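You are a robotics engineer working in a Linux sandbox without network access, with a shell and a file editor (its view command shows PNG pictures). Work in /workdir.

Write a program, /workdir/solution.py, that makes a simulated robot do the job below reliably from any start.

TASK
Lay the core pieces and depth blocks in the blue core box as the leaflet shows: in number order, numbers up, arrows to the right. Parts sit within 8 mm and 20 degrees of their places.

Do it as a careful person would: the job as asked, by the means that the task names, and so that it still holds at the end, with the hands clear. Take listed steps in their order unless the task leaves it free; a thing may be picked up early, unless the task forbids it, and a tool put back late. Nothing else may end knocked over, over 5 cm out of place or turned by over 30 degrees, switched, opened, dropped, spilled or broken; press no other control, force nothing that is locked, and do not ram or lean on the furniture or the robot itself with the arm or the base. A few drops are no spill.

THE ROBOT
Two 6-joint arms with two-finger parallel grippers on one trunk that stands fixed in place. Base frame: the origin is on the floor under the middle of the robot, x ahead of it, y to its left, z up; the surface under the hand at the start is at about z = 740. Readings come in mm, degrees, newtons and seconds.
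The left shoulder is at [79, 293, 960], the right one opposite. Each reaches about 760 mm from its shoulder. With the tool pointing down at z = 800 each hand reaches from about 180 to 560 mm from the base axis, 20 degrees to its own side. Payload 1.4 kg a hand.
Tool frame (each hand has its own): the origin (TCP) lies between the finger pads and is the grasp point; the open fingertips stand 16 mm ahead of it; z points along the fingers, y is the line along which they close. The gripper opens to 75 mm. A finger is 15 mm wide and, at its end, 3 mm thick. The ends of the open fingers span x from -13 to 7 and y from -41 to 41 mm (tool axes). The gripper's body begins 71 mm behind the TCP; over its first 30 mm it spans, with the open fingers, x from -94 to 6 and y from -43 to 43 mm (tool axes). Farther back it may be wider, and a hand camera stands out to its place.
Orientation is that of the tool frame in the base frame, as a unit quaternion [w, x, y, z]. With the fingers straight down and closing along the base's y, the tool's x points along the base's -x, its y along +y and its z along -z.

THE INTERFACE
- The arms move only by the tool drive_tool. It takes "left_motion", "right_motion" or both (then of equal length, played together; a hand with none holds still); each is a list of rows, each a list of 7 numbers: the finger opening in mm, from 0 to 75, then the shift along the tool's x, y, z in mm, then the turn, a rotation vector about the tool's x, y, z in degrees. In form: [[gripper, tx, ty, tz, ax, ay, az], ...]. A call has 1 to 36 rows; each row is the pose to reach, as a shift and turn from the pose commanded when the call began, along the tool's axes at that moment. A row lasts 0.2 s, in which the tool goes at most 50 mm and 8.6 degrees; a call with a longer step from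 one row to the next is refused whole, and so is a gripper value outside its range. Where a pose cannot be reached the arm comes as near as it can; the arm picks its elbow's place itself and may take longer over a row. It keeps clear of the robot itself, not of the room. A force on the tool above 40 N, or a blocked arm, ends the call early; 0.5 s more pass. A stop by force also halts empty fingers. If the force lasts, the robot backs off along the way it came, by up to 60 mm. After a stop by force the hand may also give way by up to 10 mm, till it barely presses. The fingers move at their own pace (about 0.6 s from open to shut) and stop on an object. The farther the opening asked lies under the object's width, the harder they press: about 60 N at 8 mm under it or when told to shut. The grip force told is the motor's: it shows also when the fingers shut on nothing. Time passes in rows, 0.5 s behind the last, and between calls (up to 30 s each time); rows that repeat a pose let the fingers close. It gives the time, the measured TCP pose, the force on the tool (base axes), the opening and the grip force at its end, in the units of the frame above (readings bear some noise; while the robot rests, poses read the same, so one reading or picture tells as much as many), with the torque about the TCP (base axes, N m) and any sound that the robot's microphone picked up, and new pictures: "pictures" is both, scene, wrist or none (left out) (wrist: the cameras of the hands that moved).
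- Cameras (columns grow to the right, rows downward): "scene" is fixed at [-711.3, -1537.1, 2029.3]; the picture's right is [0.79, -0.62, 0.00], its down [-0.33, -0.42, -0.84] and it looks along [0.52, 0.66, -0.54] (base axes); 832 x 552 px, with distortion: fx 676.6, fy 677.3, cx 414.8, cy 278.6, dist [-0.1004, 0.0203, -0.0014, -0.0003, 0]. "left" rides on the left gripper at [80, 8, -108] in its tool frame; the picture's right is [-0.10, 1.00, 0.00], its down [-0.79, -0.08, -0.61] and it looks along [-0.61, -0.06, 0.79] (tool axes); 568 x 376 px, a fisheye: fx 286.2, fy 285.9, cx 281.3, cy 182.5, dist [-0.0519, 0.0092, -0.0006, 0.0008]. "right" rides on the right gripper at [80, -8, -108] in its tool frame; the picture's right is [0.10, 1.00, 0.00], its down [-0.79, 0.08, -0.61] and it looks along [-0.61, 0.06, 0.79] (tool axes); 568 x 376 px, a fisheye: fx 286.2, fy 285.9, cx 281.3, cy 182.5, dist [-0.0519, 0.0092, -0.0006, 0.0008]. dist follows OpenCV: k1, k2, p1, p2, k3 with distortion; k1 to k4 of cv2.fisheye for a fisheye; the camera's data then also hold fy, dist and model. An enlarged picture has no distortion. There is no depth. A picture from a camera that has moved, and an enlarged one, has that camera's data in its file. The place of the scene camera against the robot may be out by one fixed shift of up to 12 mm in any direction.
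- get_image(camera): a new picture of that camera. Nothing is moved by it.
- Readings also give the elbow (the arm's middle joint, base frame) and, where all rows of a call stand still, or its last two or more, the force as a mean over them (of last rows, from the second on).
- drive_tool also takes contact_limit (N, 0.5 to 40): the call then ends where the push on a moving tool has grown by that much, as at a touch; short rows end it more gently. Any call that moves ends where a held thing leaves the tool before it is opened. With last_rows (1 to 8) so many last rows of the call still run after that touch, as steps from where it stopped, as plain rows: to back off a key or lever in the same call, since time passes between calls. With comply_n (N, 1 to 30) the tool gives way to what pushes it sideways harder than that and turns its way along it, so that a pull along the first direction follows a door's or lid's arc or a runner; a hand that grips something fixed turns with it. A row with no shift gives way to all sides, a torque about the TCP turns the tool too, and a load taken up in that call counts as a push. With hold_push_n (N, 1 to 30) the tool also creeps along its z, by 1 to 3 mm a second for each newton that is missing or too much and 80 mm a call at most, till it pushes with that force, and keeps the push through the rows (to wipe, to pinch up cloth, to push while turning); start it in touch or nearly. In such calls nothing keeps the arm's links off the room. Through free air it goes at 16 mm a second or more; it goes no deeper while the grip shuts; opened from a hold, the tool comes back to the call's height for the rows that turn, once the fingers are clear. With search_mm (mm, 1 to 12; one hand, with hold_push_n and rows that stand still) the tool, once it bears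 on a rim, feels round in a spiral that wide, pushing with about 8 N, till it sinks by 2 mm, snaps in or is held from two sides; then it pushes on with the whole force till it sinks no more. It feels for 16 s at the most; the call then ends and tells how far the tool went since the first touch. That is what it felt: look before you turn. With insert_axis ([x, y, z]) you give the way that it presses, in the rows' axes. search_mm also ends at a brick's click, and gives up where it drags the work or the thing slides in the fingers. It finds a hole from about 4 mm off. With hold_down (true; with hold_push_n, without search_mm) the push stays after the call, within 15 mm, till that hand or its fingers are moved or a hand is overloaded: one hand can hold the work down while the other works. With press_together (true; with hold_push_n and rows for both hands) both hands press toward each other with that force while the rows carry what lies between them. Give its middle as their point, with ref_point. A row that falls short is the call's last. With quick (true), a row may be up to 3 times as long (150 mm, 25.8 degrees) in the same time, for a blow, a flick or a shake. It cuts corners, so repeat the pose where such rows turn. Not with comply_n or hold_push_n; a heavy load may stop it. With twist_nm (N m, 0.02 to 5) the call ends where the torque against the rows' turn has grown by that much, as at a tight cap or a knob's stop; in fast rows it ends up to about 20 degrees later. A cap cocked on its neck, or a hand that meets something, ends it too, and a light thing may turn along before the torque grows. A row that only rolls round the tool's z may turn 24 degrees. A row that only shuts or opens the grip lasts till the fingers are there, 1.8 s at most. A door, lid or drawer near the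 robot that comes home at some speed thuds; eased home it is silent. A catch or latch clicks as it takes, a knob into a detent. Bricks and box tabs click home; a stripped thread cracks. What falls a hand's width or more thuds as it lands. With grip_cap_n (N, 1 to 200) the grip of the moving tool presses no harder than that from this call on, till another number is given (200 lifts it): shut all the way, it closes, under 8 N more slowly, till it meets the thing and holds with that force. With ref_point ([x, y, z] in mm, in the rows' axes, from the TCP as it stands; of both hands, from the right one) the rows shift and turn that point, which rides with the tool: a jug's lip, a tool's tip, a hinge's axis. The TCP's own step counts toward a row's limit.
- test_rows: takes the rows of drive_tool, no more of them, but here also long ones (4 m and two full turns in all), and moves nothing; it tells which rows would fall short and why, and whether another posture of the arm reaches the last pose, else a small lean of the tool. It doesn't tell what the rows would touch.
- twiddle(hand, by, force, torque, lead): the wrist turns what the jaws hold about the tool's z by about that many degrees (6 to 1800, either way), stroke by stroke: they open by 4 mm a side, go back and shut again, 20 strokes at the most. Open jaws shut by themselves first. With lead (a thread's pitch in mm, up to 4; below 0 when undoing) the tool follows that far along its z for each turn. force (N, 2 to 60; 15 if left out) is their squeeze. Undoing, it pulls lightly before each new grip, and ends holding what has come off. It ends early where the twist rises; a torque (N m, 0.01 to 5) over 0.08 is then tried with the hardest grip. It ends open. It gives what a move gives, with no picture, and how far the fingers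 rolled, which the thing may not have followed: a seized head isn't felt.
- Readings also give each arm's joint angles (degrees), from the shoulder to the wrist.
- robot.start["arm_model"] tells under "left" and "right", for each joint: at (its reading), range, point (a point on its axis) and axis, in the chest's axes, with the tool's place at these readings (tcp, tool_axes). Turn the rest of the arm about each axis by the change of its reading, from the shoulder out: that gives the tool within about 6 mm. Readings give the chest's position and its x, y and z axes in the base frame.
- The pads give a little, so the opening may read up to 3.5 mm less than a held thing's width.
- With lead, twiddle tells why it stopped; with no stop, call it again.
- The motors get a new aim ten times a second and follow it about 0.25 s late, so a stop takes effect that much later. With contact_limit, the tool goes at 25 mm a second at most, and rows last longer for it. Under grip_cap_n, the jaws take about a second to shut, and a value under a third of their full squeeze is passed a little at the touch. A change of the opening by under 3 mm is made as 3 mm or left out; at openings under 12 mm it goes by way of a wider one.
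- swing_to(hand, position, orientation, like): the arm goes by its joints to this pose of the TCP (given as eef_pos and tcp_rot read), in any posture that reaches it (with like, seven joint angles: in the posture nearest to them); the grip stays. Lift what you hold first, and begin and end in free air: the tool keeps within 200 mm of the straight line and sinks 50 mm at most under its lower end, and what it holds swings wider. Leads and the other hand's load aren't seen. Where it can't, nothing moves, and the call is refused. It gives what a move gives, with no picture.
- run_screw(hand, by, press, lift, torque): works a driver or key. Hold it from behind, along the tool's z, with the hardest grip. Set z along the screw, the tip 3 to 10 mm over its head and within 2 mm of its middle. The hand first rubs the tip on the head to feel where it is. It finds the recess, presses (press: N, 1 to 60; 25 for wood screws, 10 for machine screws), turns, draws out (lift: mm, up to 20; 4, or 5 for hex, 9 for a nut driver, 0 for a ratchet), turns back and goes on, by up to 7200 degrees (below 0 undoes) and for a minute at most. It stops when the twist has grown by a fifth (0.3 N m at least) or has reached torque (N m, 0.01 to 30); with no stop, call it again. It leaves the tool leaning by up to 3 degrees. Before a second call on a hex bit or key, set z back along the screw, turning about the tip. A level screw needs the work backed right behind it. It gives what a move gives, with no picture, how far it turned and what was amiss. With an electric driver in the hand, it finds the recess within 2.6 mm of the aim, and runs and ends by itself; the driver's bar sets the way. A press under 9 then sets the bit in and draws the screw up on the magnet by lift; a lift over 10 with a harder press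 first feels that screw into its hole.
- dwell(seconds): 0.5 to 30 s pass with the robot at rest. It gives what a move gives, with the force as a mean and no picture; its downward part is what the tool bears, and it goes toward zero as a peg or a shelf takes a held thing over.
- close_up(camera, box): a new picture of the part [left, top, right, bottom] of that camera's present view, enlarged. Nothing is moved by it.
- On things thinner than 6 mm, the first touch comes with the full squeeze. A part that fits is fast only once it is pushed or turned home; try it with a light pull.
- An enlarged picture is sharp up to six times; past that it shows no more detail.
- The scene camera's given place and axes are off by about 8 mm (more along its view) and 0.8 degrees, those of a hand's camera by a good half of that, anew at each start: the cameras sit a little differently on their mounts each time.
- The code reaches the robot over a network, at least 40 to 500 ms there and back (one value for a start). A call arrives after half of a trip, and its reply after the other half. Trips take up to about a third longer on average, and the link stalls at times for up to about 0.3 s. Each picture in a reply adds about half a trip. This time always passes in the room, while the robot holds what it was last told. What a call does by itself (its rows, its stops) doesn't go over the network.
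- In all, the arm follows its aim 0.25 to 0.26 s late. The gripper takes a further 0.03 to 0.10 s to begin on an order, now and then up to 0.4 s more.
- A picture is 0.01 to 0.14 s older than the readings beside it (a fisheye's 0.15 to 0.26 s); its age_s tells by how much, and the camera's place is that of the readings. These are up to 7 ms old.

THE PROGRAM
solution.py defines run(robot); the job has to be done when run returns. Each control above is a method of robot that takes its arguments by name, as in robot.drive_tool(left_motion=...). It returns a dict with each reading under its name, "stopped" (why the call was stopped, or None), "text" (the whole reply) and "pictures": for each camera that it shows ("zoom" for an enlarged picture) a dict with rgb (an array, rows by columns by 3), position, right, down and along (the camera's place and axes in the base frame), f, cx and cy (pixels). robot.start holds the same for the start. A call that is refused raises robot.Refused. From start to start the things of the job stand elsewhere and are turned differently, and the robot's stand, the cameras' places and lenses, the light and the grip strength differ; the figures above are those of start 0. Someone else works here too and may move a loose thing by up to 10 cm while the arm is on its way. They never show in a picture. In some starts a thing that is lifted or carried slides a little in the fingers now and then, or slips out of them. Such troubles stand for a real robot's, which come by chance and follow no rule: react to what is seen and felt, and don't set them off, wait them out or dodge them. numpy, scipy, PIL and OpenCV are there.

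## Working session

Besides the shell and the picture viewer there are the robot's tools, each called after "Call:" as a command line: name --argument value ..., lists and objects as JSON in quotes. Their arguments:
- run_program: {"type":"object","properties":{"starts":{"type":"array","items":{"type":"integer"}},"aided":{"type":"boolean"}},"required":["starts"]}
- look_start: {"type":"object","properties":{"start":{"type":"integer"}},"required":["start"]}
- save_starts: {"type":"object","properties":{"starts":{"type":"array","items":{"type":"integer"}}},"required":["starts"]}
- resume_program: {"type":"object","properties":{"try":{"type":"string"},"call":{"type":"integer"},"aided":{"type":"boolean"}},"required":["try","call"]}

Start 0 reads:
time: 0.0
left_eef_pos: [354.9, 175.1, 963.1]
left_tcp_rot: [0.003, 0.002, 1.0, 0.001]
left_wrist_force: [-0.5, 0.4, -0.6]
left_ft_torque: [-0.02, -0.02, 0.0]
left_finger_gap: 75.0
left_finger_force: 0.1
left_joint angles: [20.3, 19.5, 0.0, 85.4, 74.8, 90.1, 20.2]
left_elbow: [160.8, 262.0, 1209.0]
right_eef_pos: [352.5, -178.3, 963.2]
right_tcp_rot: [0.001, -0.002, 1.0, 0.003]
right_wrist_force: [-0.3, -0.7, 0.3]
right_ft_torque: [0.01, 0.03, 0.0]
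right_finger_gap: 75.0
right_finger_force: 0.1
right_joint angles: [19.8, 18.8, 0.0, 86.4, 74.6, 89.8, 19.7]
right_elbow: [159.0, -264.0, 1209.9]
chest position: [0.1, -0.3, 959.8]
chest axes: [[1.0, 0.0, 0.0], [0.0, 1.0, 0.0], [0.0, 0.0, 1.0]]
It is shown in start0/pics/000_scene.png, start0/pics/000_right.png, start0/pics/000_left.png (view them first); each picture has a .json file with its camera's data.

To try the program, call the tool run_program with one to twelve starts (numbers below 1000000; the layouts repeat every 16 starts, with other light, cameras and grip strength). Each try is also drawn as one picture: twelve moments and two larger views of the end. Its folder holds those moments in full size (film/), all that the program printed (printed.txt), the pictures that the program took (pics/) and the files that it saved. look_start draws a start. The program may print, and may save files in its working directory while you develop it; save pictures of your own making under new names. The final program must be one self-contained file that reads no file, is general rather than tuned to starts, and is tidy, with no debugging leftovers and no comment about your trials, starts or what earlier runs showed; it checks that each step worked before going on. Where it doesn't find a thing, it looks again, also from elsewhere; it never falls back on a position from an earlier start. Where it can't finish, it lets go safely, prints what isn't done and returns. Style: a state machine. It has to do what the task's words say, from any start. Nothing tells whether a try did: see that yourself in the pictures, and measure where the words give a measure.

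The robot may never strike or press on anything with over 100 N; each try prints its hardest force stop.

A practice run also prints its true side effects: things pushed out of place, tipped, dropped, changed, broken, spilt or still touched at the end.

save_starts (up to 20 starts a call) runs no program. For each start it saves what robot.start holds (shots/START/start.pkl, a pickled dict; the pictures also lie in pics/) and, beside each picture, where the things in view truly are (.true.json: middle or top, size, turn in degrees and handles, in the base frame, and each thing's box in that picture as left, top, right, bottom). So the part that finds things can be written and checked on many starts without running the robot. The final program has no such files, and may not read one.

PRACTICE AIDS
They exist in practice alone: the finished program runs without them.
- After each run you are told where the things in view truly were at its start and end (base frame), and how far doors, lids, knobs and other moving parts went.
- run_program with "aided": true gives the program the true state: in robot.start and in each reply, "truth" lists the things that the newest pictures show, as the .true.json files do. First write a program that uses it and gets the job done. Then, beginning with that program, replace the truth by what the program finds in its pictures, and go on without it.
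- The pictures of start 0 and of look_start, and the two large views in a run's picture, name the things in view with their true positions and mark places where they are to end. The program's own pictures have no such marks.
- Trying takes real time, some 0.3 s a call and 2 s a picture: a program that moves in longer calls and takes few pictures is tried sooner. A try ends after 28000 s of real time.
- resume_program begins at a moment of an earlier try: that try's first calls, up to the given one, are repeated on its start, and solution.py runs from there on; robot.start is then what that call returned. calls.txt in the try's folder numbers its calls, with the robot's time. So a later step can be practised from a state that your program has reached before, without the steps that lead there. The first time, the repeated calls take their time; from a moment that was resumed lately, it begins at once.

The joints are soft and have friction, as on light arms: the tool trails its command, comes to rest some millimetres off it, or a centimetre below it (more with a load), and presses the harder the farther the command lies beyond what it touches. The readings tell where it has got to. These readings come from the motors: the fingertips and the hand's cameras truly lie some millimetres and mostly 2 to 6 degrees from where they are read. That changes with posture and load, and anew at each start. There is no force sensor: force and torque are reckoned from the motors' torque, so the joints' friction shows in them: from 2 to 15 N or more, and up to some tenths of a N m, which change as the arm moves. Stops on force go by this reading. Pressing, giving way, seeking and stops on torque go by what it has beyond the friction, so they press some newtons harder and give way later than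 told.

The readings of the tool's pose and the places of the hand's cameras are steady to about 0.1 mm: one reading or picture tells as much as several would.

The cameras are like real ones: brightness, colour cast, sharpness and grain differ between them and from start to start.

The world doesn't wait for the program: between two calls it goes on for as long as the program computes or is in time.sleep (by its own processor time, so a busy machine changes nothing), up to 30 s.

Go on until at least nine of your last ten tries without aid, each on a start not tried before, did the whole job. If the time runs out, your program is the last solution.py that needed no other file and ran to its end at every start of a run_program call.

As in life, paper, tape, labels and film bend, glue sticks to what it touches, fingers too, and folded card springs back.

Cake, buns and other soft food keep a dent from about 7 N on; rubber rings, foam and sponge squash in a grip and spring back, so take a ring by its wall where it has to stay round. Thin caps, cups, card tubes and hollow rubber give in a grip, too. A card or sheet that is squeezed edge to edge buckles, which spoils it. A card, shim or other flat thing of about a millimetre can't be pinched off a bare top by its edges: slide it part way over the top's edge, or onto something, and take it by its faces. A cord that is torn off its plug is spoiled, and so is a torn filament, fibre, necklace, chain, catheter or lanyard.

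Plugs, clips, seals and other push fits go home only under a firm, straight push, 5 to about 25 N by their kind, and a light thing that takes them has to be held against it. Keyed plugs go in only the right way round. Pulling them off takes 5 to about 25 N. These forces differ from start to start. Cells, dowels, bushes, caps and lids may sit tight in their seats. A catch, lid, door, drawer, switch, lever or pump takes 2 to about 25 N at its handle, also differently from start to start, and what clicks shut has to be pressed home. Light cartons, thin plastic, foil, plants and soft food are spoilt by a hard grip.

```bash
cd /workdir; ls -laR . | head -50; cat start0/pics/*.json; nproc; free -g; python3 -V; pip list 2>/dev/null
```

```text
.:
total 16
drwxr-xr-x  4 agent agent 4096 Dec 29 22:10 .
drwxr-xr-x 22 root  root  4096 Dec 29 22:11 ..
drwxr-xr-x  2 agent agent 4096 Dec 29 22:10 pics
drwxr-xr-x  3 agent agent 4096 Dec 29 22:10 start0

./pics:
total 8
drwxr-xr-x 2 agent agent 4096 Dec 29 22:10 .
drwxr-xr-x 4 agent agent 4096 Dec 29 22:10 ..

./start0:
total 12
drwxr-xr-x 3 agent agent 4096 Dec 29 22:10 .
drwxr-xr-x 4 agent agent 4096 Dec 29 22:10 ..
drwxr-xr-x 2 agent agent 4096 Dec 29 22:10 pics

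./start0/pics:
total 1500
drwxr-xr-x 2 agent agent   4096 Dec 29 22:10 .
drwxr-xr-x 3 agent agent   4096 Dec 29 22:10 ..
-rw-r--r-- 1 agent agent    271 Jan  1  1970 000_left.json
-rw-r--r-- 1 agent agent 350057 Jan  1  1970 000_left.png
-rw-r--r-- 1 agent agent    274 Jan  1  1970 000_right.json
-rw-r--r-- 1 agent agent 358853 Jan  1  1970 000_right.png
-rw-r--r-- 1 agent agent    278 Jan  1  1970 000_scene.json
-rw-r--r-- 1 agent agent 799234 Jan  1  1970 000_scene.png
{"position": [274.7, 182.6, 1070.2], "right": [0.1003, 0.995, 0.0016], "down": [0.7834, -0.08, 0.6163], "along": [0.6134, -0.0607, -0.7875], "f": 286.2, "cx": 281.3, "cy": 182.5, "fy": 285.9, "dist": [-0.0519, 0.0092, -0.0006, 0.0008], "model": "fisheye", "age_s": 0.205}{"position": [273.3, -186.4, 1070.6], "right": [-0.1004, 0.9949, 0.0042], "down": [0.7855, 0.0766, 0.6141], "along": [0.6107, 0.0649, -0.7892], "f": 286.2, "cx": 281.3, "cy": 182.5, "fy": 285.9, "dist": [-0.0519, 0.0092, -0.0006, 0.0008], "model": "fisheye", "age_s": 0.217}{"position": [-711.3, -1537.1, 2029.3], "right": [0.7856, -0.6187, 0.0], "down": [-0.3324, -0.422, -0.8435], "along": [0.5219, 0.6626, -0.5372], "f": 676.6, "cx": 414.8, "cy": 278.6, "fy": 677.3, "dist": [-0.1004, 0.0203, -0.0014, -0.0003, 0], "model": "radial", "age_s": 0.106}2
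               total        used        free      shared  buff/cache   available
Mem:               3           0           3           0           0           3
Swap:              0           0           0
Python 3.13.15
```

View /workdir/start0/pics/000_scene.png

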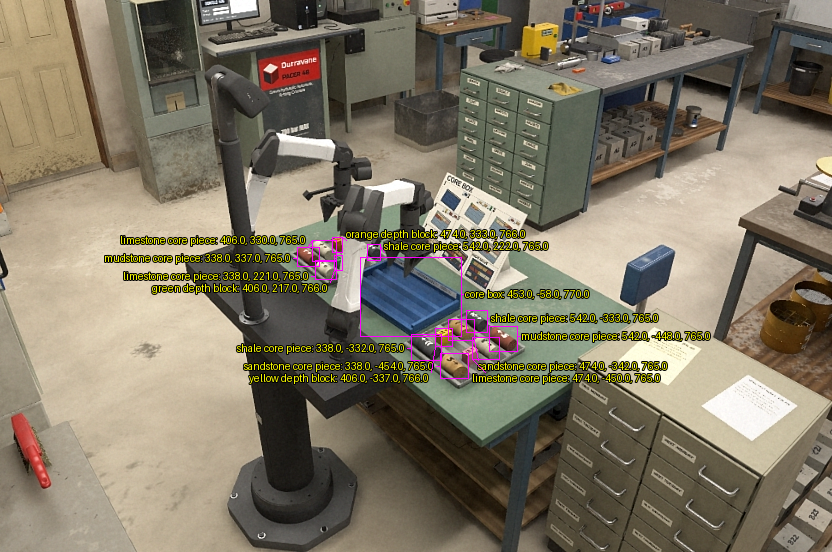

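View /workdir/start0/pics/000_right.png

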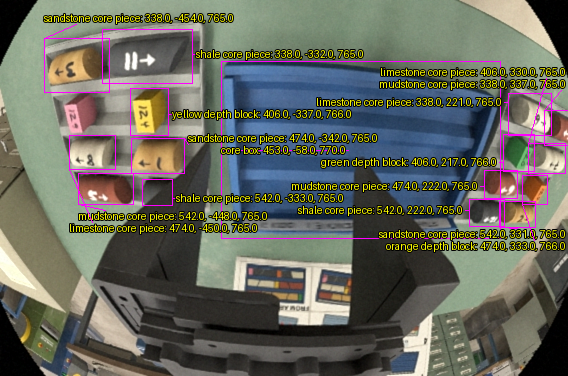

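View /workdir/start0/pics/000_left.png

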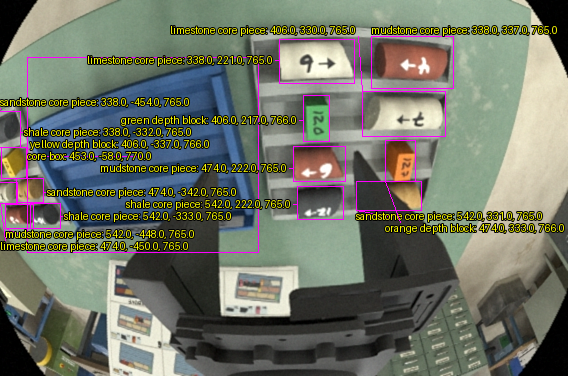

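Call:
save_starts --starts '[0,1,2,3,4,5,6,7,8,9,10,11,12,13,14,15]'

```text
shots/0: start.pkl, pics/000_scene.true.json, pics/000_right.true.json, pics/000_left.true.json
shots/1: start.pkl, pics/000_scene.true.json, pics/000_right.true.json, pics/000_left.true.json
shots/2: start.pkl, pics/000_scene.true.json, pics/000_right.true.json, pics/000_left.true.json
shots/3: start.pkl, pics/000_scene.true.json, pics/000_right.true.json, pics/000_left.true.json
shots/4: start.pkl, pics/000_scene.true.json, pics/000_right.true.json, pics/000_left.true.json
shots/5: start.pkl, pics/000_scene.true.json, pics/000_right.true.json, pics/000_left.true.json
shots/6: start.pkl, pics/000_scene.true.json, pics/000_right.true.json, pics/000_left.true.json
shots/7: start.pkl, pics/000_scene.true.json, pics/000_right.true.json, pics/000_left.true.json
shots/8: start.pkl, pics/000_scene.true.json, pics/000_right.true.json, pics/000_left.true.json
shots/9: start.pkl, pics/000_scene.true.json, pics/000_right.true.json, pics/000_left.true.json
shots/10: start.pkl, pics/000_scene.true.json, pics/000_right.true.json, pics/000_left.true.json
shots/11: start.pkl, pics/000_scene.true.json, pics/000_right.true.json, pics/000_left.true.json
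shots/12: start.pkl, pics/000_scene.true.json, pics/000_right.true.json, pics/000_left.true.json
shots/13: start.pkl, pics/000_scene.true.json, pics/000_right.true.json, pics/000_left.true.json
shots/14: start.pkl, pics/000_scene.true.json, pics/000_right.true.json, pics/000_left.true.json
shots/15: start.pkl, pics/000_scene.true.json, pics/000_right.true.json, pics/000_left.true.json
```

```bash
cd /workdir; ls -R shots/0; python3 -c "
import json,pickle
d=pickle.load(open('shots/0/start.pkl','rb'))
for k,v in d.items():
    if k!='pictures': print(k,':',v)
for c,p in d['pictures'].items(): print(c,{k:(v if k!='rgb' else v.shape) for k,v in p.items()})
"; cat shots/0/pics/000_scene.true.json; echo; cat shots/0/pics/000_left.true.json
```

```text
shots/0:
pics
start.pkl

shots/0/pics:
000_left.json
000_left.png
000_left.true.json
000_right.json
000_right.png
000_right.true.json
000_scene.json
000_scene.png
000_scene.true.json
stopped : None
text : time: 0.0
left_eef_pos: [354.9, 175.1, 963.1]
left_tcp_rot: [0.003, 0.002, 1.0, 0.001]
left_wrist_force: [-0.5, 0.4, -0.6]
left_ft_torque: [-0.02, -0.02, 0.0]
left_finger_gap: 75.0
left_finger_force: 0.1
left_joint angles: [20.3, 19.5, 0.0, 85.4, 74.8, 90.1, 20.2]
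left_elbow: [160.8, 262.0, 1209.0]
right_eef_pos: [352.5, -178.3, 963.2]
right_tcp_rot: [0.001, -0.002, 1.0, 0.003]
right_wrist_force: [-0.3, -0.7, 0.3]
right_ft_torque: [0.01, 0.03, 0.0]
right_finger_gap: 75.0
right_finger_force: 0.1
right_joint angles: [19.8, 18.8, 0.0, 86.4, 74.6, 89.8, 19.7]
right_elbow: [159.0, -264.0, 1209.9]
chest position: [0.1, -0.3, 959.8]
chest axes: [[1.0, 0.0, 0.0], [0.0, 1.0, 0.0], [0.0, 0.0, 1.0]]
time : 0.0
left_eef_pos : [354.9, 175.1, 963.1]
left_tcp_rot : [0.003, 0.002, 1.0, 0.001]
left_wrist_force : [-0.5, 0.4, -0.6]
left_ft_torque : [-0.02, -0.02, 0.0]
left_finger_gap : 75.0
left_finger_force : 0.1
left_joint angles : [20.3, 19.5, 0.0, 85.4, 74.8, 90.1, 20.2]
left_elbow : [160.8, 262.0, 1209.0]
right_eef_pos : [352.5, -178.3, 963.2]
right_tcp_rot : [0.001, -0.002, 1.0, 0.003]
right_wrist_force : [-0.3, -0.7, 0.3]
right_ft_torque : [0.01, 0.03, 0.0]
right_finger_gap : 75.0
right_finger_force : 0.1
right_joint angles : [19.8, 18.8, 0.0, 86.4, 74.6, 89.8, 19.7]
right_elbow : [159.0, -264.0, 1209.9]
chest position : [0.1, -0.3, 959.8]
chest axes : [[1.0, 0.0, 0.0], [0.0, 1.0, 0.0], [0.0, 0.0, 1.0]]
arm_model : {'left': {'at': [20.33, 19.5, 0.0, 85.43, 74.84, 90.15, 20.17], 'range': [[-148.0, 173.0], [-88.0, 118.0], [0.0, 0.0], [2.0, 175.0], [-88.0, 88.0], [2.0, 178.0], [-118.0, 118.0]], 'point': [[60.0, 300.0, -40.9], [78.7, 293.0, 0.0], [78.7, 293.0, 0.0], [161.4, 262.4, 248.9], [397.9, 174.8, 243.7], [435.2, 161.0, 169.9], [398.3, 174.8, 134.4]], 'axis': [[0.0, 0.0, -1.0], [0.3474, 0.9377, 0.0], [0.0, 0.0, 0.0], [0.3474, 0.9377, 0.0], [0.3474, 0.9377, 0.0], [0.9377, -0.3474, 0.004], [-0.0046, -0.001, 1.0]], 'slides': [False, False, False, False, False, False, False], 'tcp': [354.9, 175.0, 3.2], 'tool_axes': [[-1.0, 0.0028, -0.0046], [0.0028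, 1.0, 0.001], [0.0046, 0.001, -1.0]]}, 'right': {'at': [19.83, 18.77, 0.0, 86.43, 74.64, 89.77, 19.66], 'range': [[-148.0, 173.0], [-88.0, 118.0], [0.0, 0.0], [2.0, 175.0], [-88.0, 88.0], [2.0, 178.0], [-118.0, 118.0]], 'point': [[60.0, -300.0, -40.9], [78.8, -293.2, 0.0], [78.8, -293.2, 0.0], [158.7, -264.4, 250.0], [395.9, -178.9, 243.6], [433.3, -165.4, 169.7], [396.2, -178.6, 134.3]], 'axis': [[0.0, 0.0, 1.0], [-0.3392, 0.9407, 0.0], [0.0, 0.0, 0.0], [-0.3392, 0.9407, 0.0], [-0.3392, 0.9407, 0.0], [-0.9407, -0.3392, -0.0028], [0.0013, 0.0047, -1.0]], 'slides': [False, False, False, False, False, False, False], 'tcp': [352.4, -178.2, 3.3], 'tool_axes': [[-1.0, -0.0028, -0.0013], [-0.0028, 1.0, 0.0047], [0.0013, 0.0047, -1.0]]}}
scene {'position': array([ -711.3, -1537.1,  2029.3]), 'right': array([ 0.7856, -0.6187,  0.    ]), 'down': array([-0.3324, -0.422 , -0.8435]), 'along': array([ 0.5219,  0.6626, -0.5372]), 'f': 676.6, 'cx': 414.8, 'cy': 278.6, 'fy': 677.3, 'dist': array([-0.1004,  0.0203, -0.0014, -0.0003,  0.    ]), 'model': 'radial', 'age_s': 0.106, 'rgb': (552, 832, 3)}
right {'position': array([ 273.3, -186.4, 1070.6]), 'right': array([-0.1004,  0.9949,  0.0042]), 'down': array([0.7855, 0.0766, 0.6141]), 'along': array([ 0.6107,  0.0649, -0.7892]), 'f': 286.2, 'cx': 281.3, 'cy': 182.5, 'fy': 285.9, 'dist': array([-0.0519,  0.0092, -0.0006,  0.0008]), 'model': 'fisheye', 'age_s': 0.217, 'rgb': (376, 568, 3)}
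left {'position': array([ 274.7,  182.6, 1070.2]), 'right': array([0.1003, 0.995 , 0.0016]), 'down': array([ 0.7834, -0.08  ,  0.6163]), 'along': array([ 0.6134, -0.0607, -0.7875]), 'f': 286.2, 'cx': 281.3, 'cy': 182.5, 'fy': 285.9, 'dist': array([-0.0519,  0.0092, -0.0006,  0.0008]), 'model': 'fisheye', 'age_s': 0.205, 'rgb': (376, 568, 3)}
{"time_s": 0.0, "things": [{"name": "core box", "centre": [453.0, -58.0, 770.0], "size": [359.0, 222.0, 60.0], "yaw": -87.0, "tilt": 0, "foot_top_z": [740.0, 800.0], "box": [360, 257, 461, 336]}, {"name": "green depth block", "centre": [406.0, 217.0, 766.0], "size": [24.0, 42.0, 44.0], "yaw": -90.0, "tilt": 0, "foot_top_z": [744.0, 788.0], "box": [334, 255, 342, 270]}, {"name": "sandstone core piece", "centre": [474.0, -342.0, 765.0], "size": [71.0, 42.0, 42.0], "yaw": -90.0, "tilt": 0, "foot_top_z": [744.0, 786.0], "box": [448, 319, 474, 340]}, {"name": "sandstone core piece", "centre": [542.0, 331.0, 765.0], "size": [103.0, 42.0, 42.0], "yaw": 90.0, "tilt": 0, "foot_top_z": [744.0, 786.0]}, {"name": "sandstone core piece", "centre": [338.0, -454.0, 765.0], "size": [84.0, 42.0, 42.0], "yaw": -90.0, "tilt": 0, "foot_top_z": [744.0, 786.0], "box": [440, 353, 468, 378]}, {"name": "mudstone core piece", "centre": [338.0, 337.0, 765.0], "size": [87.0, 42.0, 42.0], "yaw": -90.0, "tilt": 0, "foot_top_z": [744.0, 786.0], "box": [297, 247, 319, 266]}, {"name": "mudstone core piece", "centre": [542.0, -448.0, 765.0], "size": [93.0, 42.0, 42.0], "yaw": 90.0, "tilt": 0, "foot_top_z": [744.0, 786.0], "box": [489, 326, 517, 351]}, {"name": "mudstone core piece", "centre": [474.0, 222.0, 765.0], "size": [67.0, 42.0, 42.0], "yaw": -90.0, "tilt": 0, "foot_top_z": [744.0, 786.0]}, {"name": "yellow depth block", "centre": [406.0, -337.0, 766.0], "size":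 [24.0, 42.0, 44.0], "yaw": -90.0, "tilt": 0, "foot_top_z": [744.0, 788.0], "box": [435, 328, 452, 346]}, {"name": "limestone core piece", "centre": [406.0, 330.0, 765.0], "size": [99.0, 42.0, 42.0], "yaw": -90.0, "tilt": 0, "foot_top_z": [744.0, 786.0], "box": [312, 240, 336, 261]}, {"name": "limestone core piece", "centre": [474.0, -450.0, 765.0], "size": [72.0, 42.0, 42.0], "yaw": -90.0, "tilt": 0, "foot_top_z": [744.0, 786.0], "box": [472, 337, 499, 359]}, {"name": "limestone core piece", "centre": [338.0, 221.0, 765.0], "size": [81.0, 42.0, 42.0], "yaw": 90.0, "tilt": 0, "foot_top_z": [744.0, 786.0], "box": [315, 260, 336, 279]}, {"name": "shale core piece", "centre": [542.0, -333.0, 765.0], "size": [68.0, 42.0, 42.0], "yaw": -90.0, "tilt": 0, "foot_top_z": [744.0, 786.0], "box": [466, 310, 487, 332]}, {"name": "orange depth block", "centre": [474.0, 333.0, 766.0], "size": [24.0, 42.0, 44.0], "yaw": -90.0, "tilt": 0, "foot_top_z": [744.0, 788.0], "box": [332, 237, 342, 252]}, {"name": "shale core piece", "centre": [338.0, -332.0, 765.0], "size": [96.0, 42.0, 42.0], "yaw": 90.0, "tilt": 0, "foot_top_z": [744.0, 786.0], "box": [411, 334, 441, 360]}, {"name": "shale core piece", "centre": [542.0, 222.0, 765.0], "size": [64.0, 42.0, 42.0], "yaw": -90.0, "tilt": 0, "foot_top_z": [744.0, 786.0], "box": [367, 244, 380, 260]}]}
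{"time_s": 0.0, "things": [{"name": "core box", "centre": [453.0, -58.0, 770.0], "size": [359.0, 222.0, 60.0], "yaw": -87.0, "tilt": 0, "foot_top_z": [740.0, 800.0], "box": [27, 57, 258, 252]}, {"name": "green depth block", "centre": [406.0, 217.0, 766.0], "size": [24.0, 42.0, 44.0], "yaw": -90.0, "tilt": 0, "foot_top_z": [744.0, 788.0], "box": [303, 95, 329, 141]}, {"name": "sandstone core piece", "centre": [474.0, -342.0, 765.0], "size": [71.0, 42.0, 42.0], "yaw": -90.0, "tilt": 0, "foot_top_z": [744.0, 786.0], "box": [16, 178, 43, 202]}, {"name": "sandstone core piece", "centre": [542.0, 331.0, 765.0], "size": [103.0, 42.0, 42.0], "yaw": 90.0, "tilt": 0, "foot_top_z": [744.0, 786.0], "box": [356, 181, 421, 210]}, {"name": "sandstone core piece", "centre": [338.0, -454.0, 765.0], "size": [84.0, 42.0, 42.0], "yaw": -90.0, "tilt": 0, "foot_top_z": [744.0, 786.0], "box": [-26, 125, -6, 153]}, {"name": "mudstone core piece", "centre": [338.0, 337.0, 765.0], "size": [87.0, 42.0, 42.0], "yaw": -90.0, "tilt": 0, "foot_top_z": [744.0, 786.0], "box": [371, 36, 453, 88]}, {"name": "mudstone core piece", "centre": [542.0, -448.0, 765.0], "size": [93.0, 42.0, 42.0], "yaw": 90.0, "tilt": 0, "foot_top_z": [744.0, 786.0], "box": [5, 204, 33, 228]}, {"name": "mudstone core piece", "centre": [474.0, 222.0, 765.0], "size": [67.0, 42.0, 42.0], "yaw": -90.0, "tilt": 0, "foot_top_z": [744.0, 786.0], "box": [293, 146, 345, 181]}, {"name": "yellow depth block", "centre": [406.0, -337.0, 766.0], "size": [24.0, 42.0, 44.0], "yaw": -90.0, "tilt": 0, "foot_top_z": [744.0, 788.0], "box": [1, 147, 26, 178]}, {"name": "limestone core piece", "centre": [406.0, 330.0, 765.0], "size": [99.0, 42.0, 42.0], "yaw": -90.0, "tilt": 0, "foot_top_z": [744.0, 786.0], "box": [362, 91, 445, 136]}, {"name": "limestone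 core piece", "centre": [474.0, -450.0, 765.0], "size": [72.0, 42.0, 42.0], "yaw": -90.0, "tilt": 0, "foot_top_z": [744.0, 786.0], "box": [-7, 182, 17, 203]}, {"name": "limestone core piece", "centre": [338.0, 221.0, 765.0], "size": [81.0, 42.0, 42.0], "yaw": 90.0, "tilt": 0, "foot_top_z": [744.0, 786.0], "box": [279, 39, 354, 83]}, {"name": "shale core piece", "centre": [542.0, -333.0, 765.0], "size": [68.0, 42.0, 42.0], "yaw": -90.0, "tilt": 0, "foot_top_z": [744.0, 786.0], "box": [30, 203, 60, 228]}, {"name": "orange depth block", "centre": [474.0, 333.0, 766.0], "size": [24.0, 42.0, 44.0], "yaw": -90.0, "tilt": 0, "foot_top_z": [744.0, 788.0], "box": [385, 140, 415, 181]}, {"name": "shale core piece", "centre": [338.0, -332.0, 765.0], "size": [96.0, 42.0, 42.0], "yaw": 90.0, "tilt": 0, "foot_top_z": [744.0, 786.0], "box": [-16, 111, 20, 147]}, {"name": "shale core piece", "centre": [542.0, 222.0, 765.0], "size": [64.0, 42.0, 42.0], "yaw": -90.0, "tilt": 0, "foot_top_z": [744.0, 786.0], "box": [297, 186, 343, 219]}]}
```

```bash
cd /workdir; python3 -c "
import json,pickle,cv2,numpy as np
ims=[]
for s in range(16):
    d=pickle.load(open(f'shots/{s}/start.pkl','rb'))
    im=d['pictures']['scene']['rgb']
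    ims.append(cv2.resize(im,(416,276),interpolation=cv2.INTER_AREA))
    print(s,d['left_eef_pos'],d['right_eef_pos'],d['chest position'],d['pictures']['scene']['position'],d['pictures']['scene']['f'],im.shape,d['pictures']['left']['f'],d['pictures']['left']['rgb'].shape, d['pictures']['left'].get('model'))
    T={}
    for c in ['scene','left','right']:
        for t in json.load(open(f'shots/{s}/pics/000_{c}.true.json'))['things']:
            T[(t['name'],tuple(t['centre']))]=t
    for k in sorted(T,key=lambda k:(k[1][1]>0,k[1][0],k[1][1])):
        t=T[k]; print('   ',t['name'],t['centre'],t['size'],t['yaw'],t['tilt'])
g=np.vstack([np.hstack(ims[i*4:i*4+4]) for i in range(4)])
cv2.imwrite('/tmp/g.png',g[...,::-1])
" > /tmp/o.txt; head -120 /tmp/o.txt; grep -v '^  ' /tmp/o.txt; grep 'core box' /tmp/o.txt
```

```text
0 [354.9, 175.1, 963.1] [352.5, -178.3, 963.2] [0.1, -0.3, 959.8] [ -711.3 -1537.1  2029.3] 676.6 (552, 832, 3) 286.2 (376, 568, 3) fisheye
    sandstone core piece [338.0, -454.0, 765.0] [84.0, 42.0, 42.0] -90.0 0
    shale core piece [338.0, -332.0, 765.0] [96.0, 42.0, 42.0] 90.0 0
    yellow depth block [406.0, -337.0, 766.0] [24.0, 42.0, 44.0] -90.0 0
    core box [453.0, -58.0, 770.0] [359.0, 222.0, 60.0] -87.0 0
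    limestone core piece [474.0, -450.0, 765.0] [72.0, 42.0, 42.0] -90.0 0
    sandstone core piece [474.0, -342.0, 765.0] [71.0, 42.0, 42.0] -90.0 0
    mudstone core piece [542.0, -448.0, 765.0] [93.0, 42.0, 42.0] 90.0 0
    shale core piece [542.0, -333.0, 765.0] [68.0, 42.0, 42.0] -90.0 0
    limestone core piece [338.0, 221.0, 765.0] [81.0, 42.0, 42.0] 90.0 0
    mudstone core piece [338.0, 337.0, 765.0] [87.0, 42.0, 42.0] -90.0 0
    green depth block [406.0, 217.0, 766.0] [24.0, 42.0, 44.0] -90.0 0
    limestone core piece [406.0, 330.0, 765.0] [99.0, 42.0, 42.0] -90.0 0
    mudstone core piece [474.0, 222.0, 765.0] [67.0, 42.0, 42.0] -90.0 0
    orange depth block [474.0, 333.0, 766.0] [24.0, 42.0, 44.0] -90.0 0
    shale core piece [542.0, 222.0, 765.0] [64.0, 42.0, 42.0] -90.0 0
    sandstone core piece [542.0, 331.0, 765.0] [103.0, 42.0, 42.0] 90.0 0
1 [316.6, 105.7, 983.9] [304.6, -136.7, 1011.8] [0.1, -0.0, 960.1] [ -575.6 -1061.3  1890.3] 676.6 (552, 832, 3) 286.2 (376, 568, 3) fisheye
    sandstone core piece [238.0, -454.0, 765.0] [84.0, 42.0, 42.0] -90.0 0
    shale core piece [238.0, -332.0, 765.0] [96.0, 42.0, 42.0] 90.0 0
    yellow depth block [306.0, -337.0, 766.0] [24.0, 42.0, 44.0] -90.0 0
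    limestone core piece [374.0, -450.0, 765.0] [72.0, 42.0, 42.0] -90.0 0
    sandstone core piece [374.0, -342.0, 765.0] [71.0, 42.0, 42.0] -90.0 0
    core box [391.0, -50.0, 770.0] [359.0, 222.0, 60.0] -91.0 0
    mudstone core piece [442.0, -448.0, 765.0] [93.0, 42.0, 42.0] 90.0 0
    shale core piece [442.0, -333.0, 765.0] [68.0, 42.0, 42.0] -90.0 0
    limestone core piece [238.0, 221.0, 765.0] [81.0, 42.0, 42.0] 90.0 0
    mudstone core piece [238.0, 337.0, 765.0] [87.0, 42.0, 42.0] -90.0 0
    green depth block [306.0, 217.0, 766.0] [24.0, 42.0, 44.0] -90.0 0
    limestone core piece [306.0, 330.0, 765.0] [99.0, 42.0, 42.0] -90.0 0
    mudstone core piece [374.0, 222.0, 765.0] [67.0, 42.0, 42.0] -90.0 0
    orange depth block [374.0, 333.0, 766.0] [24.0, 42.0, 44.0] -90.0 0
    shale core piece [442.0, 222.0, 765.0] [64.0, 42.0, 42.0] -90.0 0
    sandstone core piece [442.0, 331.0, 765.0] [103.0, 42.0, 42.0] 90.0 0
2 [207.7, 515.2, 963.4] [269.3, -46.7, 963.4] [0.1, 0.0, 960.0] [ 233.8  -61.5 1817.5] 470.4 (552, 832, 3) 286.2 (376, 568, 3) fisheye
    shale core piece [338.0, -182.0, 765.0] [96.0, 42.0, 42.0] 90.0 0
    sandstone core piece [339.0, -315.0, 765.0] [84.0, 42.0, 42.0] 85.0 0
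    yellow depth block [406.0, -231.0, 766.0] [24.0, 42.0, 44.0] 180.0 0
    limestone core piece [474.0, -300.0, 765.0] [72.0, 42.0, 42.0] -90.0 0
    sandstone core piece [474.0, -192.0, 765.0] [71.0, 42.0, 42.0] -90.0 0
    mudstone core piece [542.0, -298.0, 765.0] [93.0, 42.0, 42.0] 90.0 0
    shale core piece [542.0, -183.0, 765.0] [68.0, 42.0, 42.0] -90.0 0
    limestone core piece [338.0, 371.0, 765.0] [81.0, 42.0, 42.0] 90.0 0
    mudstone core piece [338.0, 487.0, 765.0] [87.0, 42.0, 42.0] -90.0 0
    green depth block [406.0, 367.0, 766.0] [24.0, 42.0, 44.0] -90.0 0
    limestone core piece [406.0, 480.0, 765.0] [99.0, 42.0, 42.0] -90.0 0
    core box [466.0, 94.0, 770.0] [359.0, 222.0, 60.0] -86.0 0
    mudstone core piece [474.0, 372.0, 765.0] [67.0, 42.0, 42.0] -90.0 0
    orange depth block [474.0, 483.0, 766.0] [24.0, 42.0, 44.0] -90.0 0
    shale core piece [542.0, 372.0, 765.0] [64.0, 42.0, 42.0] -90.0 0
    sandstone core piece [542.0, 481.0, 765.0] [103.0, 42.0, 42.0] 90.0 0
3 [295.3, 262.9, 1002.2] [266.4, -61.8, 996.6] [-0.0, -0.0, 960.0] [ -307.  -1009.9  2051.5] 676.6 (552, 832, 3) 286.2 (376, 568, 3) fisheye
    sandstone core piece [238.0, -354.0, 765.0] [84.0, 42.0, 42.0] -90.0 0
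    shale core piece [238.0, -232.0, 765.0] [96.0, 42.0, 42.0] 90.0 0
    yellow depth block [306.0, -237.0, 766.0] [24.0, 42.0, 44.0] -90.0 0
    limestone core piece [374.0, -350.0, 765.0] [72.0, 42.0, 42.0] -90.0 0
    sandstone core piece [374.0, -242.0, 765.0] [71.0, 42.0, 42.0] -90.0 0
    mudstone core piece [442.0, -348.0, 765.0] [93.0, 42.0, 42.0] 90.0 0
    shale core piece [442.0, -233.0, 765.0] [68.0, 42.0, 42.0] -90.0 0
    limestone core piece [238.0, 321.0, 765.0] [81.0, 42.0, 42.0] 90.0 0
    mudstone core piece [238.0, 437.0, 765.0] [87.0, 42.0, 42.0] -90.0 0
    green depth block [306.0, 317.0, 766.0] [24.0, 42.0, 44.0] -90.0 0
    limestone core piece [306.0, 430.0, 765.0] [99.0, 42.0, 42.0] -90.0 0
    mudstone core piece [374.0, 322.0, 765.0] [67.0, 42.0, 42.0] -90.0 0
    orange depth block [374.0, 433.0, 766.0] [24.0, 42.0, 44.0] -90.0 0
    core box [381.0, 51.0, 770.0] [359.0, 222.0, 60.0] -89.0 0
    shale core piece [442.0, 322.0, 765.0] [64.0, 42.0, 42.0] -90.0 0
    sandstone core piece [442.0, 431.0, 765.0] [103.0, 42.0, 42.0] 90.0 0
4 [273.3, 191.6, 1020.9] [253.6, -101.2, 1013.1] [-0.1, 0.0, 960.0] [ 120.   705.7 1463.7] 580.8 (552, 832, 3) 286.2 (376, 568, 3) fisheye
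    sandstone core piece [238.0, -404.0, 765.0] [84.0, 42.0, 42.0] -90.0 0
    shale core piece [238.0, -282.0, 765.0] [96.0, 42.0, 42.0] 90.0 0
    yellow depth block [306.0, -287.0, 766.0] [24.0, 42.0, 44.0] -90.0 0
    core box [371.0, -12.0, 770.0] [359.0, 222.0, 60.0] -92.0 0
    limestone core piece [374.0, -400.0, 765.0] [72.0, 42.0, 42.0] -90.0 0
    sandstone core piece [374.0, -292.0, 765.0] [71.0, 42.0, 42.0] -90.0 0
    mudstone core piece [442.0, -398.0, 765.0] [93.0, 42.0, 42.0] 90.0 0
    shale core piece [442.0, -283.0, 765.0] [68.0, 42.0, 42.0] -90.0 0
    limestone core piece [238.0, 271.0, 765.0] [81.0, 42.0, 42.0] 90.0 0
    mudstone core piece [238.0, 387.0, 765.0] [87.0, 42.0, 42.0] -90.0 0
    green depth block [306.0, 267.0, 766.0] [24.0, 42.0, 44.0] -90.0 0
    limestone core piece [306.0, 380.0, 765.0] [99.0, 42.0, 42.0] -90.0 0
    mudstone core piece [374.0, 272.0, 765.0] [67.0, 42.0, 42.0] -90.0 0
    orange depth block [374.0, 383.0, 766.0] [24.0, 42.0, 44.0] -90.0 0
    shale core piece [442.0, 272.0, 765.0] [64.0, 42.0, 42.0] -90.0 0
    sandstone core piece [442.0, 381.0, 765.0] [103.0, 42.0, 42.0] 90.0 0
5 [306.8, 131.0, 963.1] [275.0, -439.3, 961.1] [-0.1, 0.2, 960.1] [ 215.2  187.2 1807.4] 476.9 (552, 832, 3) 286.2 (376, 568, 3) fisheye
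    sandstone core piece [288.0, -404.0, 765.0] [84.0, 42.0, 42.0] -90.0 0
    shale core piece [288.0, -282.0, 765.0] [96.0, 42.0, 42.0] 90.0 0
    yellow depth block [356.0, -287.0, 766.0] [24.0, 42.0, 44.0] -90.0 0
    limestone core piece [424.0, -400.0, 765.0] [72.0, 42.0, 42.0] -90.0 0
    sandstone core piece [424.0, -292.0, 765.0] [71.0, 42.0, 42.0] -90.0 0
    core box [438.0, -7.0, 770.0] [359.0, 222.0, 60.0] -83.0 0
    mudstone core piece [492.0, -398.0, 765.0] [93.0, 42.0, 42.0] 90.0 0
    shale core piece [492.0, -283.0, 765.0] [68.0, 42.0, 42.0] -90.0 0
    limestone core piece [288.0, 271.0, 765.0] [81.0, 42.0, 42.0] 90.0 0
    mudstone core piece [288.0, 387.0, 765.0] [87.0, 42.0, 42.0] -90.0 0
    green depth block [356.0, 267.0, 766.0] [24.0, 42.0, 44.0] -90.0 0
    limestone core piece [356.0, 380.0, 765.0] [99.0, 42.0, 42.0] -90.0 0
    mudstone core piece [424.0, 272.0, 765.0] [67.0, 42.0, 42.0] -90.0 0
    orange depth block [424.0, 383.0, 766.0] [24.0, 42.0, 44.0] -90.0 0
    shale core piece [492.0, 272.0, 765.0] [64.0, 42.0, 42.0] -90.0 0
    sandstone core piece [492.0, 381.0, 765.0] [103.0, 42.0, 42.0] 90.0 0
6 [352.6, 253.1, 963.2] [284.4, -424.9, 959.7] [-0.1, 0.1, 959.9] [-209.1 1029.3 2084.6] 676.6 (552, 832, 3) 286.2 (376, 568, 3) fisheye
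    sandstone core piece [388.0, -354.0, 765.0] [84.0, 42.0, 42.0] -90.0 0
    shale core piece [388.0, -232.0, 765.0] [96.0, 42.0, 42.0] 90.0 0
    yellow depth block [456.0, -237.0, 766.0] [24.0, 42.0, 44.0] -90.0 0
    limestone core piece [524.0, -350.0, 765.0] [72.0, 42.0, 42.0] -90.0 0
    sandstone core piece [524.0, -242.0, 765.0] [71.0, 42.0, 42.0] -90.0 0
    mudstone core piece [592.0, -348.0, 765.0] [93.0, 42.0, 42.0] 90.0 0
    shale core piece [592.0, -233.0, 765.0] [68.0, 42.0, 42.0] -90.0 0
    limestone core piece [388.0, 321.0, 765.0] [81.0, 42.0, 42.0] 90.0 0
    mudstone core piece [388.0, 437.0, 765.0] [87.0, 42.0, 42.0] -90.0 0
    green depth block [456.0, 317.0, 766.0] [24.0, 42.0, 44.0] -90.0 0
    limestone core piece [456.0, 430.0, 765.0] [99.0, 42.0, 42.0] -90.0 0
    core box [506.0, 36.0, 770.0] [359.0, 222.0, 60.0] -89.0 0
    mudstone core piece [524.0, 322.0, 765.0] [67.0, 42.0, 42.0] -90.0 0
    orange depth block [524.0, 433.0, 766.0] [24.0, 42.0, 44.0] -90.0 0
    shale core piece [592.0, 322.0, 765.0] [64.0, 42.0, 42.0] -90.0 0
    sandstone core piece [592.0, 431.0, 765.0] [103.0, 42.0, 42.0] 90.0 0
7 [293.3, 158.4, 989.7] [314.5, -111.5, 963.6] [-0.0, -0.0, 959.8] [ -69.  -643.6 1901.3] 628.9 (552, 832, 3) 286.2 (376, 568, 3) fisheye
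0 [354.9, 175.1, 963.1] [352.5, -178.3, 963.2] [0.1, -0.3, 959.8] [ -711.3 -1537.1  2029.3] 676.6 (552, 832, 3) 286.2 (376, 568, 3) fisheye
1 [316.6, 105.7, 983.9] [304.6, -136.7, 1011.8] [0.1, -0.0, 960.1] [ -575.6 -1061.3  1890.3] 676.6 (552, 832, 3) 286.2 (376, 568, 3) fisheye
2 [207.7, 515.2, 963.4] [269.3, -46.7, 963.4] [0.1, 0.0, 960.0] [ 233.8  -61.5 1817.5] 470.4 (552, 832, 3) 286.2 (376, 568, 3) fisheye
3 [295.3, 262.9, 1002.2] [266.4, -61.8, 996.6] [-0.0, -0.0, 960.0] [ -307.  -1009.9  2051.5] 676.6 (552, 832, 3) 286.2 (376, 568, 3) fisheye
4 [273.3, 191.6, 1020.9] [253.6, -101.2, 1013.1] [-0.1, 0.0, 960.0] [ 120.   705.7 1463.7] 580.8 (552, 832, 3) 286.2 (376, 568, 3) fisheye
5 [306.8, 131.0, 963.1] [275.0, -439.3, 961.1] [-0.1, 0.2, 960.1] [ 215.2  187.2 1807.4] 476.9 (552, 832, 3) 286.2 (376, 568, 3) fisheye
6 [352.6, 253.1, 963.2] [284.4, -424.9, 959.7] [-0.1, 0.1, 959.9] [-209.1 1029.3 2084.6] 676.6 (552, 832, 3) 286.2 (376, 568, 3) fisheye
7 [293.3, 158.4, 989.7] [314.5, -111.5, 963.6] [-0.0, -0.0, 959.8] [ -69.  -643.6 1901.3] 628.9 (552, 832, 3) 286.2 (376, 568, 3) fisheye
8 [314.0, 114.2, 984.4] [258.9, -463.6, 962.4] [-0.2, 0.1, 960.1] [-1.9000e+00  8.7890e+02  2.2494e+03] 676.6 (552, 832, 3) 286.2 (376, 568, 3) fisheye
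9 [252.7, 103.5, 1012.6] [312.5, -119.6, 963.3] [0.0, -0.1, 960.0] [-140.1 -666.3 1926. ] 676.6 (552, 832, 3) 286.2 (376, 568, 3) fisheye
10 [295.4, 261.3, 962.9] [272.0, -28.6, 963.2] [0.1, 0.0, 959.9] [-312.  -828.8 2161.6] 676.6 (552, 832, 3) 286.2 (376, 568, 3) fisheye
11 [332.4, 212.5, 963.1] [292.4, -410.0, 960.1] [0.0, 0.2, 960.1] [ -224.8 -1062.   2058.8] 676.6 (552, 832, 3) 286.2 (376, 568, 3) fisheye
12 [305.1, 138.4, 963.6] [313.3, -118.1, 963.4] [-0.0, 0.0, 959.9] [ -39.   702.2 1853.5] 676.6 (552, 832, 3) 286.2 (376, 568, 3) fisheye
13 [298.6, 150.9, 987.2] [277.6, -434.0, 961.0] [-0.1, 0.2, 960.0] [ 189.7  257.2 1803.1] 438.8 (552, 832, 3) 286.2 (376, 568, 3) fisheye
14 [365.8, 249.0, 963.1] [322.4, -87.7, 963.4] [0.1, -0.1, 960.0] [-319.3 -778.2 1646. ] 676.6 (552, 832, 3) 286.2 (376, 568, 3) fisheye
15 [313.1, 117.5, 963.2] [260.8, -467.3, 963.3] [0.0, 0.1, 960.1] [-224.5  646.  1762.7] 676.6 (552, 832, 3) 286.2 (376, 568, 3) fisheye
    core box [453.0, -58.0, 770.0] [359.0, 222.0, 60.0] -87.0 0
    core box [391.0, -50.0, 770.0] [359.0, 222.0, 60.0] -91.0 0
    core box [466.0, 94.0, 770.0] [359.0, 222.0, 60.0] -86.0 0
    core box [381.0, 51.0, 770.0] [359.0, 222.0, 60.0] -89.0 0
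    core box [371.0, -12.0, 770.0] [359.0, 222.0, 60.0] -92.0 0
    core box [438.0, -7.0, 770.0] [359.0, 222.0, 60.0] -83.0 0
    core box [506.0, 36.0, 770.0] [359.0, 222.0, 60.0] -89.0 0
    core box [481.0, -3.0, 770.0] [359.0, 222.0, 60.0] -89.0 0
    core box [469.0, -64.0, 770.0] [359.0, 222.0, 60.0] -92.0 0
    core box [348.0, -63.0, 770.0] [359.0, 222.0, 60.0] -88.0 0
    core box [376.0, 97.0, 770.0] [359.0, 222.0, 60.0] -87.0 0
    core box [357.0, 43.0, 770.0] [359.0, 222.0, 60.0] -90.0 0
    core box [393.0, -62.0, 770.0] [359.0, 222.0, 60.0] -89.0 0
    core box [362.0, 4.0, 770.0] [359.0, 222.0, 60.0] -90.0 0
    core box [418.0, -14.0, 770.0] [359.0, 222.0, 60.0] -87.0 0
    core box [453.0, -59.0, 770.0] [359.0, 222.0, 60.0] -88.0 0
```

View /tmp/g.png

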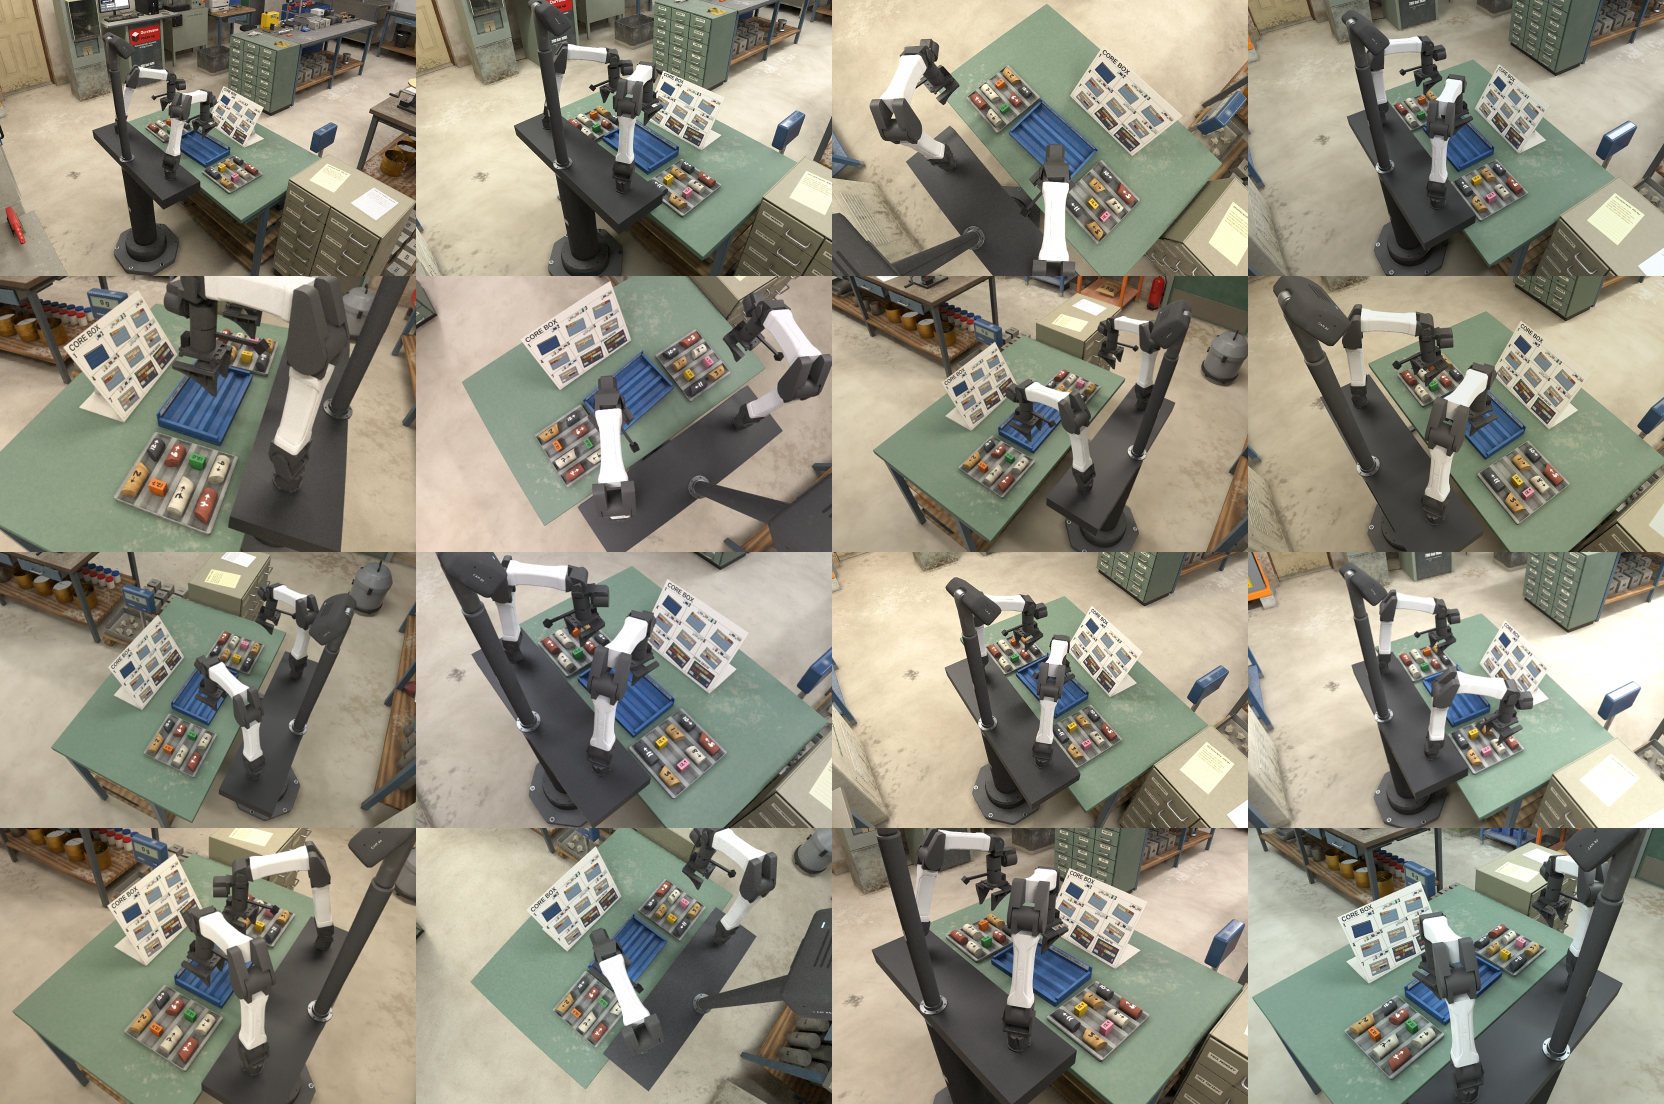

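```bash
cd /workdir; python3 -c "
import json,pickle,cv2,numpy as np
ref=None
for s in range(16):
    T={}
    for c in ['scene','left','right']:
        for t in json.load(open(f'shots/{s}/pics/000_{c}.true.json'))['things']:
            T[(t['name'],t['size'][0])]=t
    if ref is None: ref=T
    ks=[k for k in T if k in ref and 'box' not in k[0]]
    d=np.median([np.array(T[k]['centre'])-ref[k]['centre'] for k in ks],0)
    b=T[('core box',359.0)]
    print(s,'n',len(T),'off',d,'box rel',np.array(b['centre'])-d,b['yaw'])
    for k in T:
        if k not in ref: print('    new',T[k]); continue
        e=np.array(T[k]['centre'])-ref[k]['centre']-d
        if 'box' not in k[0] and (abs(e).max()>1 or T[k]['yaw']!=ref[k]['yaw'] or T[k]['tilt']): print('    ',k,e,T[k]['yaw'],ref[k]['yaw'],T[k]['tilt'],T[k]['size'])
"
```

```text
0 n 16 off [0. 0. 0.] box rel [453. -58. 770.] -87.0
1 n 16 off [-100.    0.    0.] box rel [491. -50. 770.] -91.0
2 n 16 off [  0. 150.   0.] box rel [466. -56. 770.] -86.0
     ('sandstone core piece', 84.0) [  1. -11.   0.] 85.0 -90.0 0 [84.0, 42.0, 42.0]
     ('yellow depth block', 24.0) [  0. -44.   0.] 180.0 -90.0 0 [24.0, 42.0, 44.0]
3 n 16 off [-100.  100.    0.] box rel [481. -49. 770.] -89.0
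4 n 16 off [-100.   50.    0.] box rel [471. -62. 770.] -92.0
5 n 16 off [-50.  50.   0.] box rel [488. -57. 770.] -83.0
6 n 16 off [ 50. 100.   0.] box rel [456. -64. 770.] -89.0
7 n 16 off [ 0. 50.  0.] box rel [481. -53. 770.] -89.0
     ('yellow depth block', 24.0) [  0. -54.   0.] -180.0 -90.0 0 [24.0, 42.0, 44.0]
8 n 16 off [0. 0. 0.] box rel [469. -64. 770.] -92.0
9 n 16 off [-100.    0.    0.] box rel [448. -63. 770.] -88.0
10 n 16 off [-100.  150.    0.] box rel [476. -53. 770.] -87.0
11 n 16 off [-100.  100.    0.] box rel [457. -57. 770.] -90.0
12 n 16 off [-50.   0.   0.] box rel [443. -62. 770.] -89.0
13 n 16 off [-100.   50.    0.] box rel [462. -46. 770.] -90.0
     ('limestone core piece', 81.0) [ -2. -28.   0.] 90.0 90.0 0 [81.0, 42.0, 42.0]
14 n 16 off [-50.  50.   0.] box rel [468. -64. 770.] -87.0
15 n 16 off [0. 0. 0.] box rel [453. -59. 770.] -88.0
```

Call:
look_start --start 2

```text
time: 0.0
left_eef_pos: [207.7, 515.2, 963.4]
left_tcp_rot: [-0.001, -0.002, 1.0, 0.005]
left_wrist_force: [0.1, 0.4, 0.2]
left_ft_torque: [0.0, 0.01, 0.04]
left_finger_gap: 75.0
left_finger_force: 0.1
left_joint angles: [-48.1, 3.2, 0.0, 105.1, 71.3, 90.4, -47.9]
left_elbow: [83.2, 326.1, 1223.9]
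right_eef_pos: [269.3, -46.7, 963.4]
right_tcp_rot: [0.0, -0.001, 1.0, 0.003]
right_wrist_force: [-0.1, 0.2, -0.5]
right_ft_torque: [0.01, -0.02, 0.03]
right_finger_gap: 75.0
right_finger_force: 0.1
right_joint angles: [44.9, 18.8, 0.0, 86.4, 74.5, 89.8, 44.8]
right_elbow: [133.9, -226.0, 1210.1]
chest position: [0.1, 0.0, 960.0]
chest axes: [[1.0, 0.0, 0.0], [0.0, 1.0, 0.0], [0.0, 0.0, 1.0]]
pictures: runs/002_start2/pics/000_scene.png, runs/002_start2/pics/000_right.png, runs/002_start2/pics/000_left.png
```

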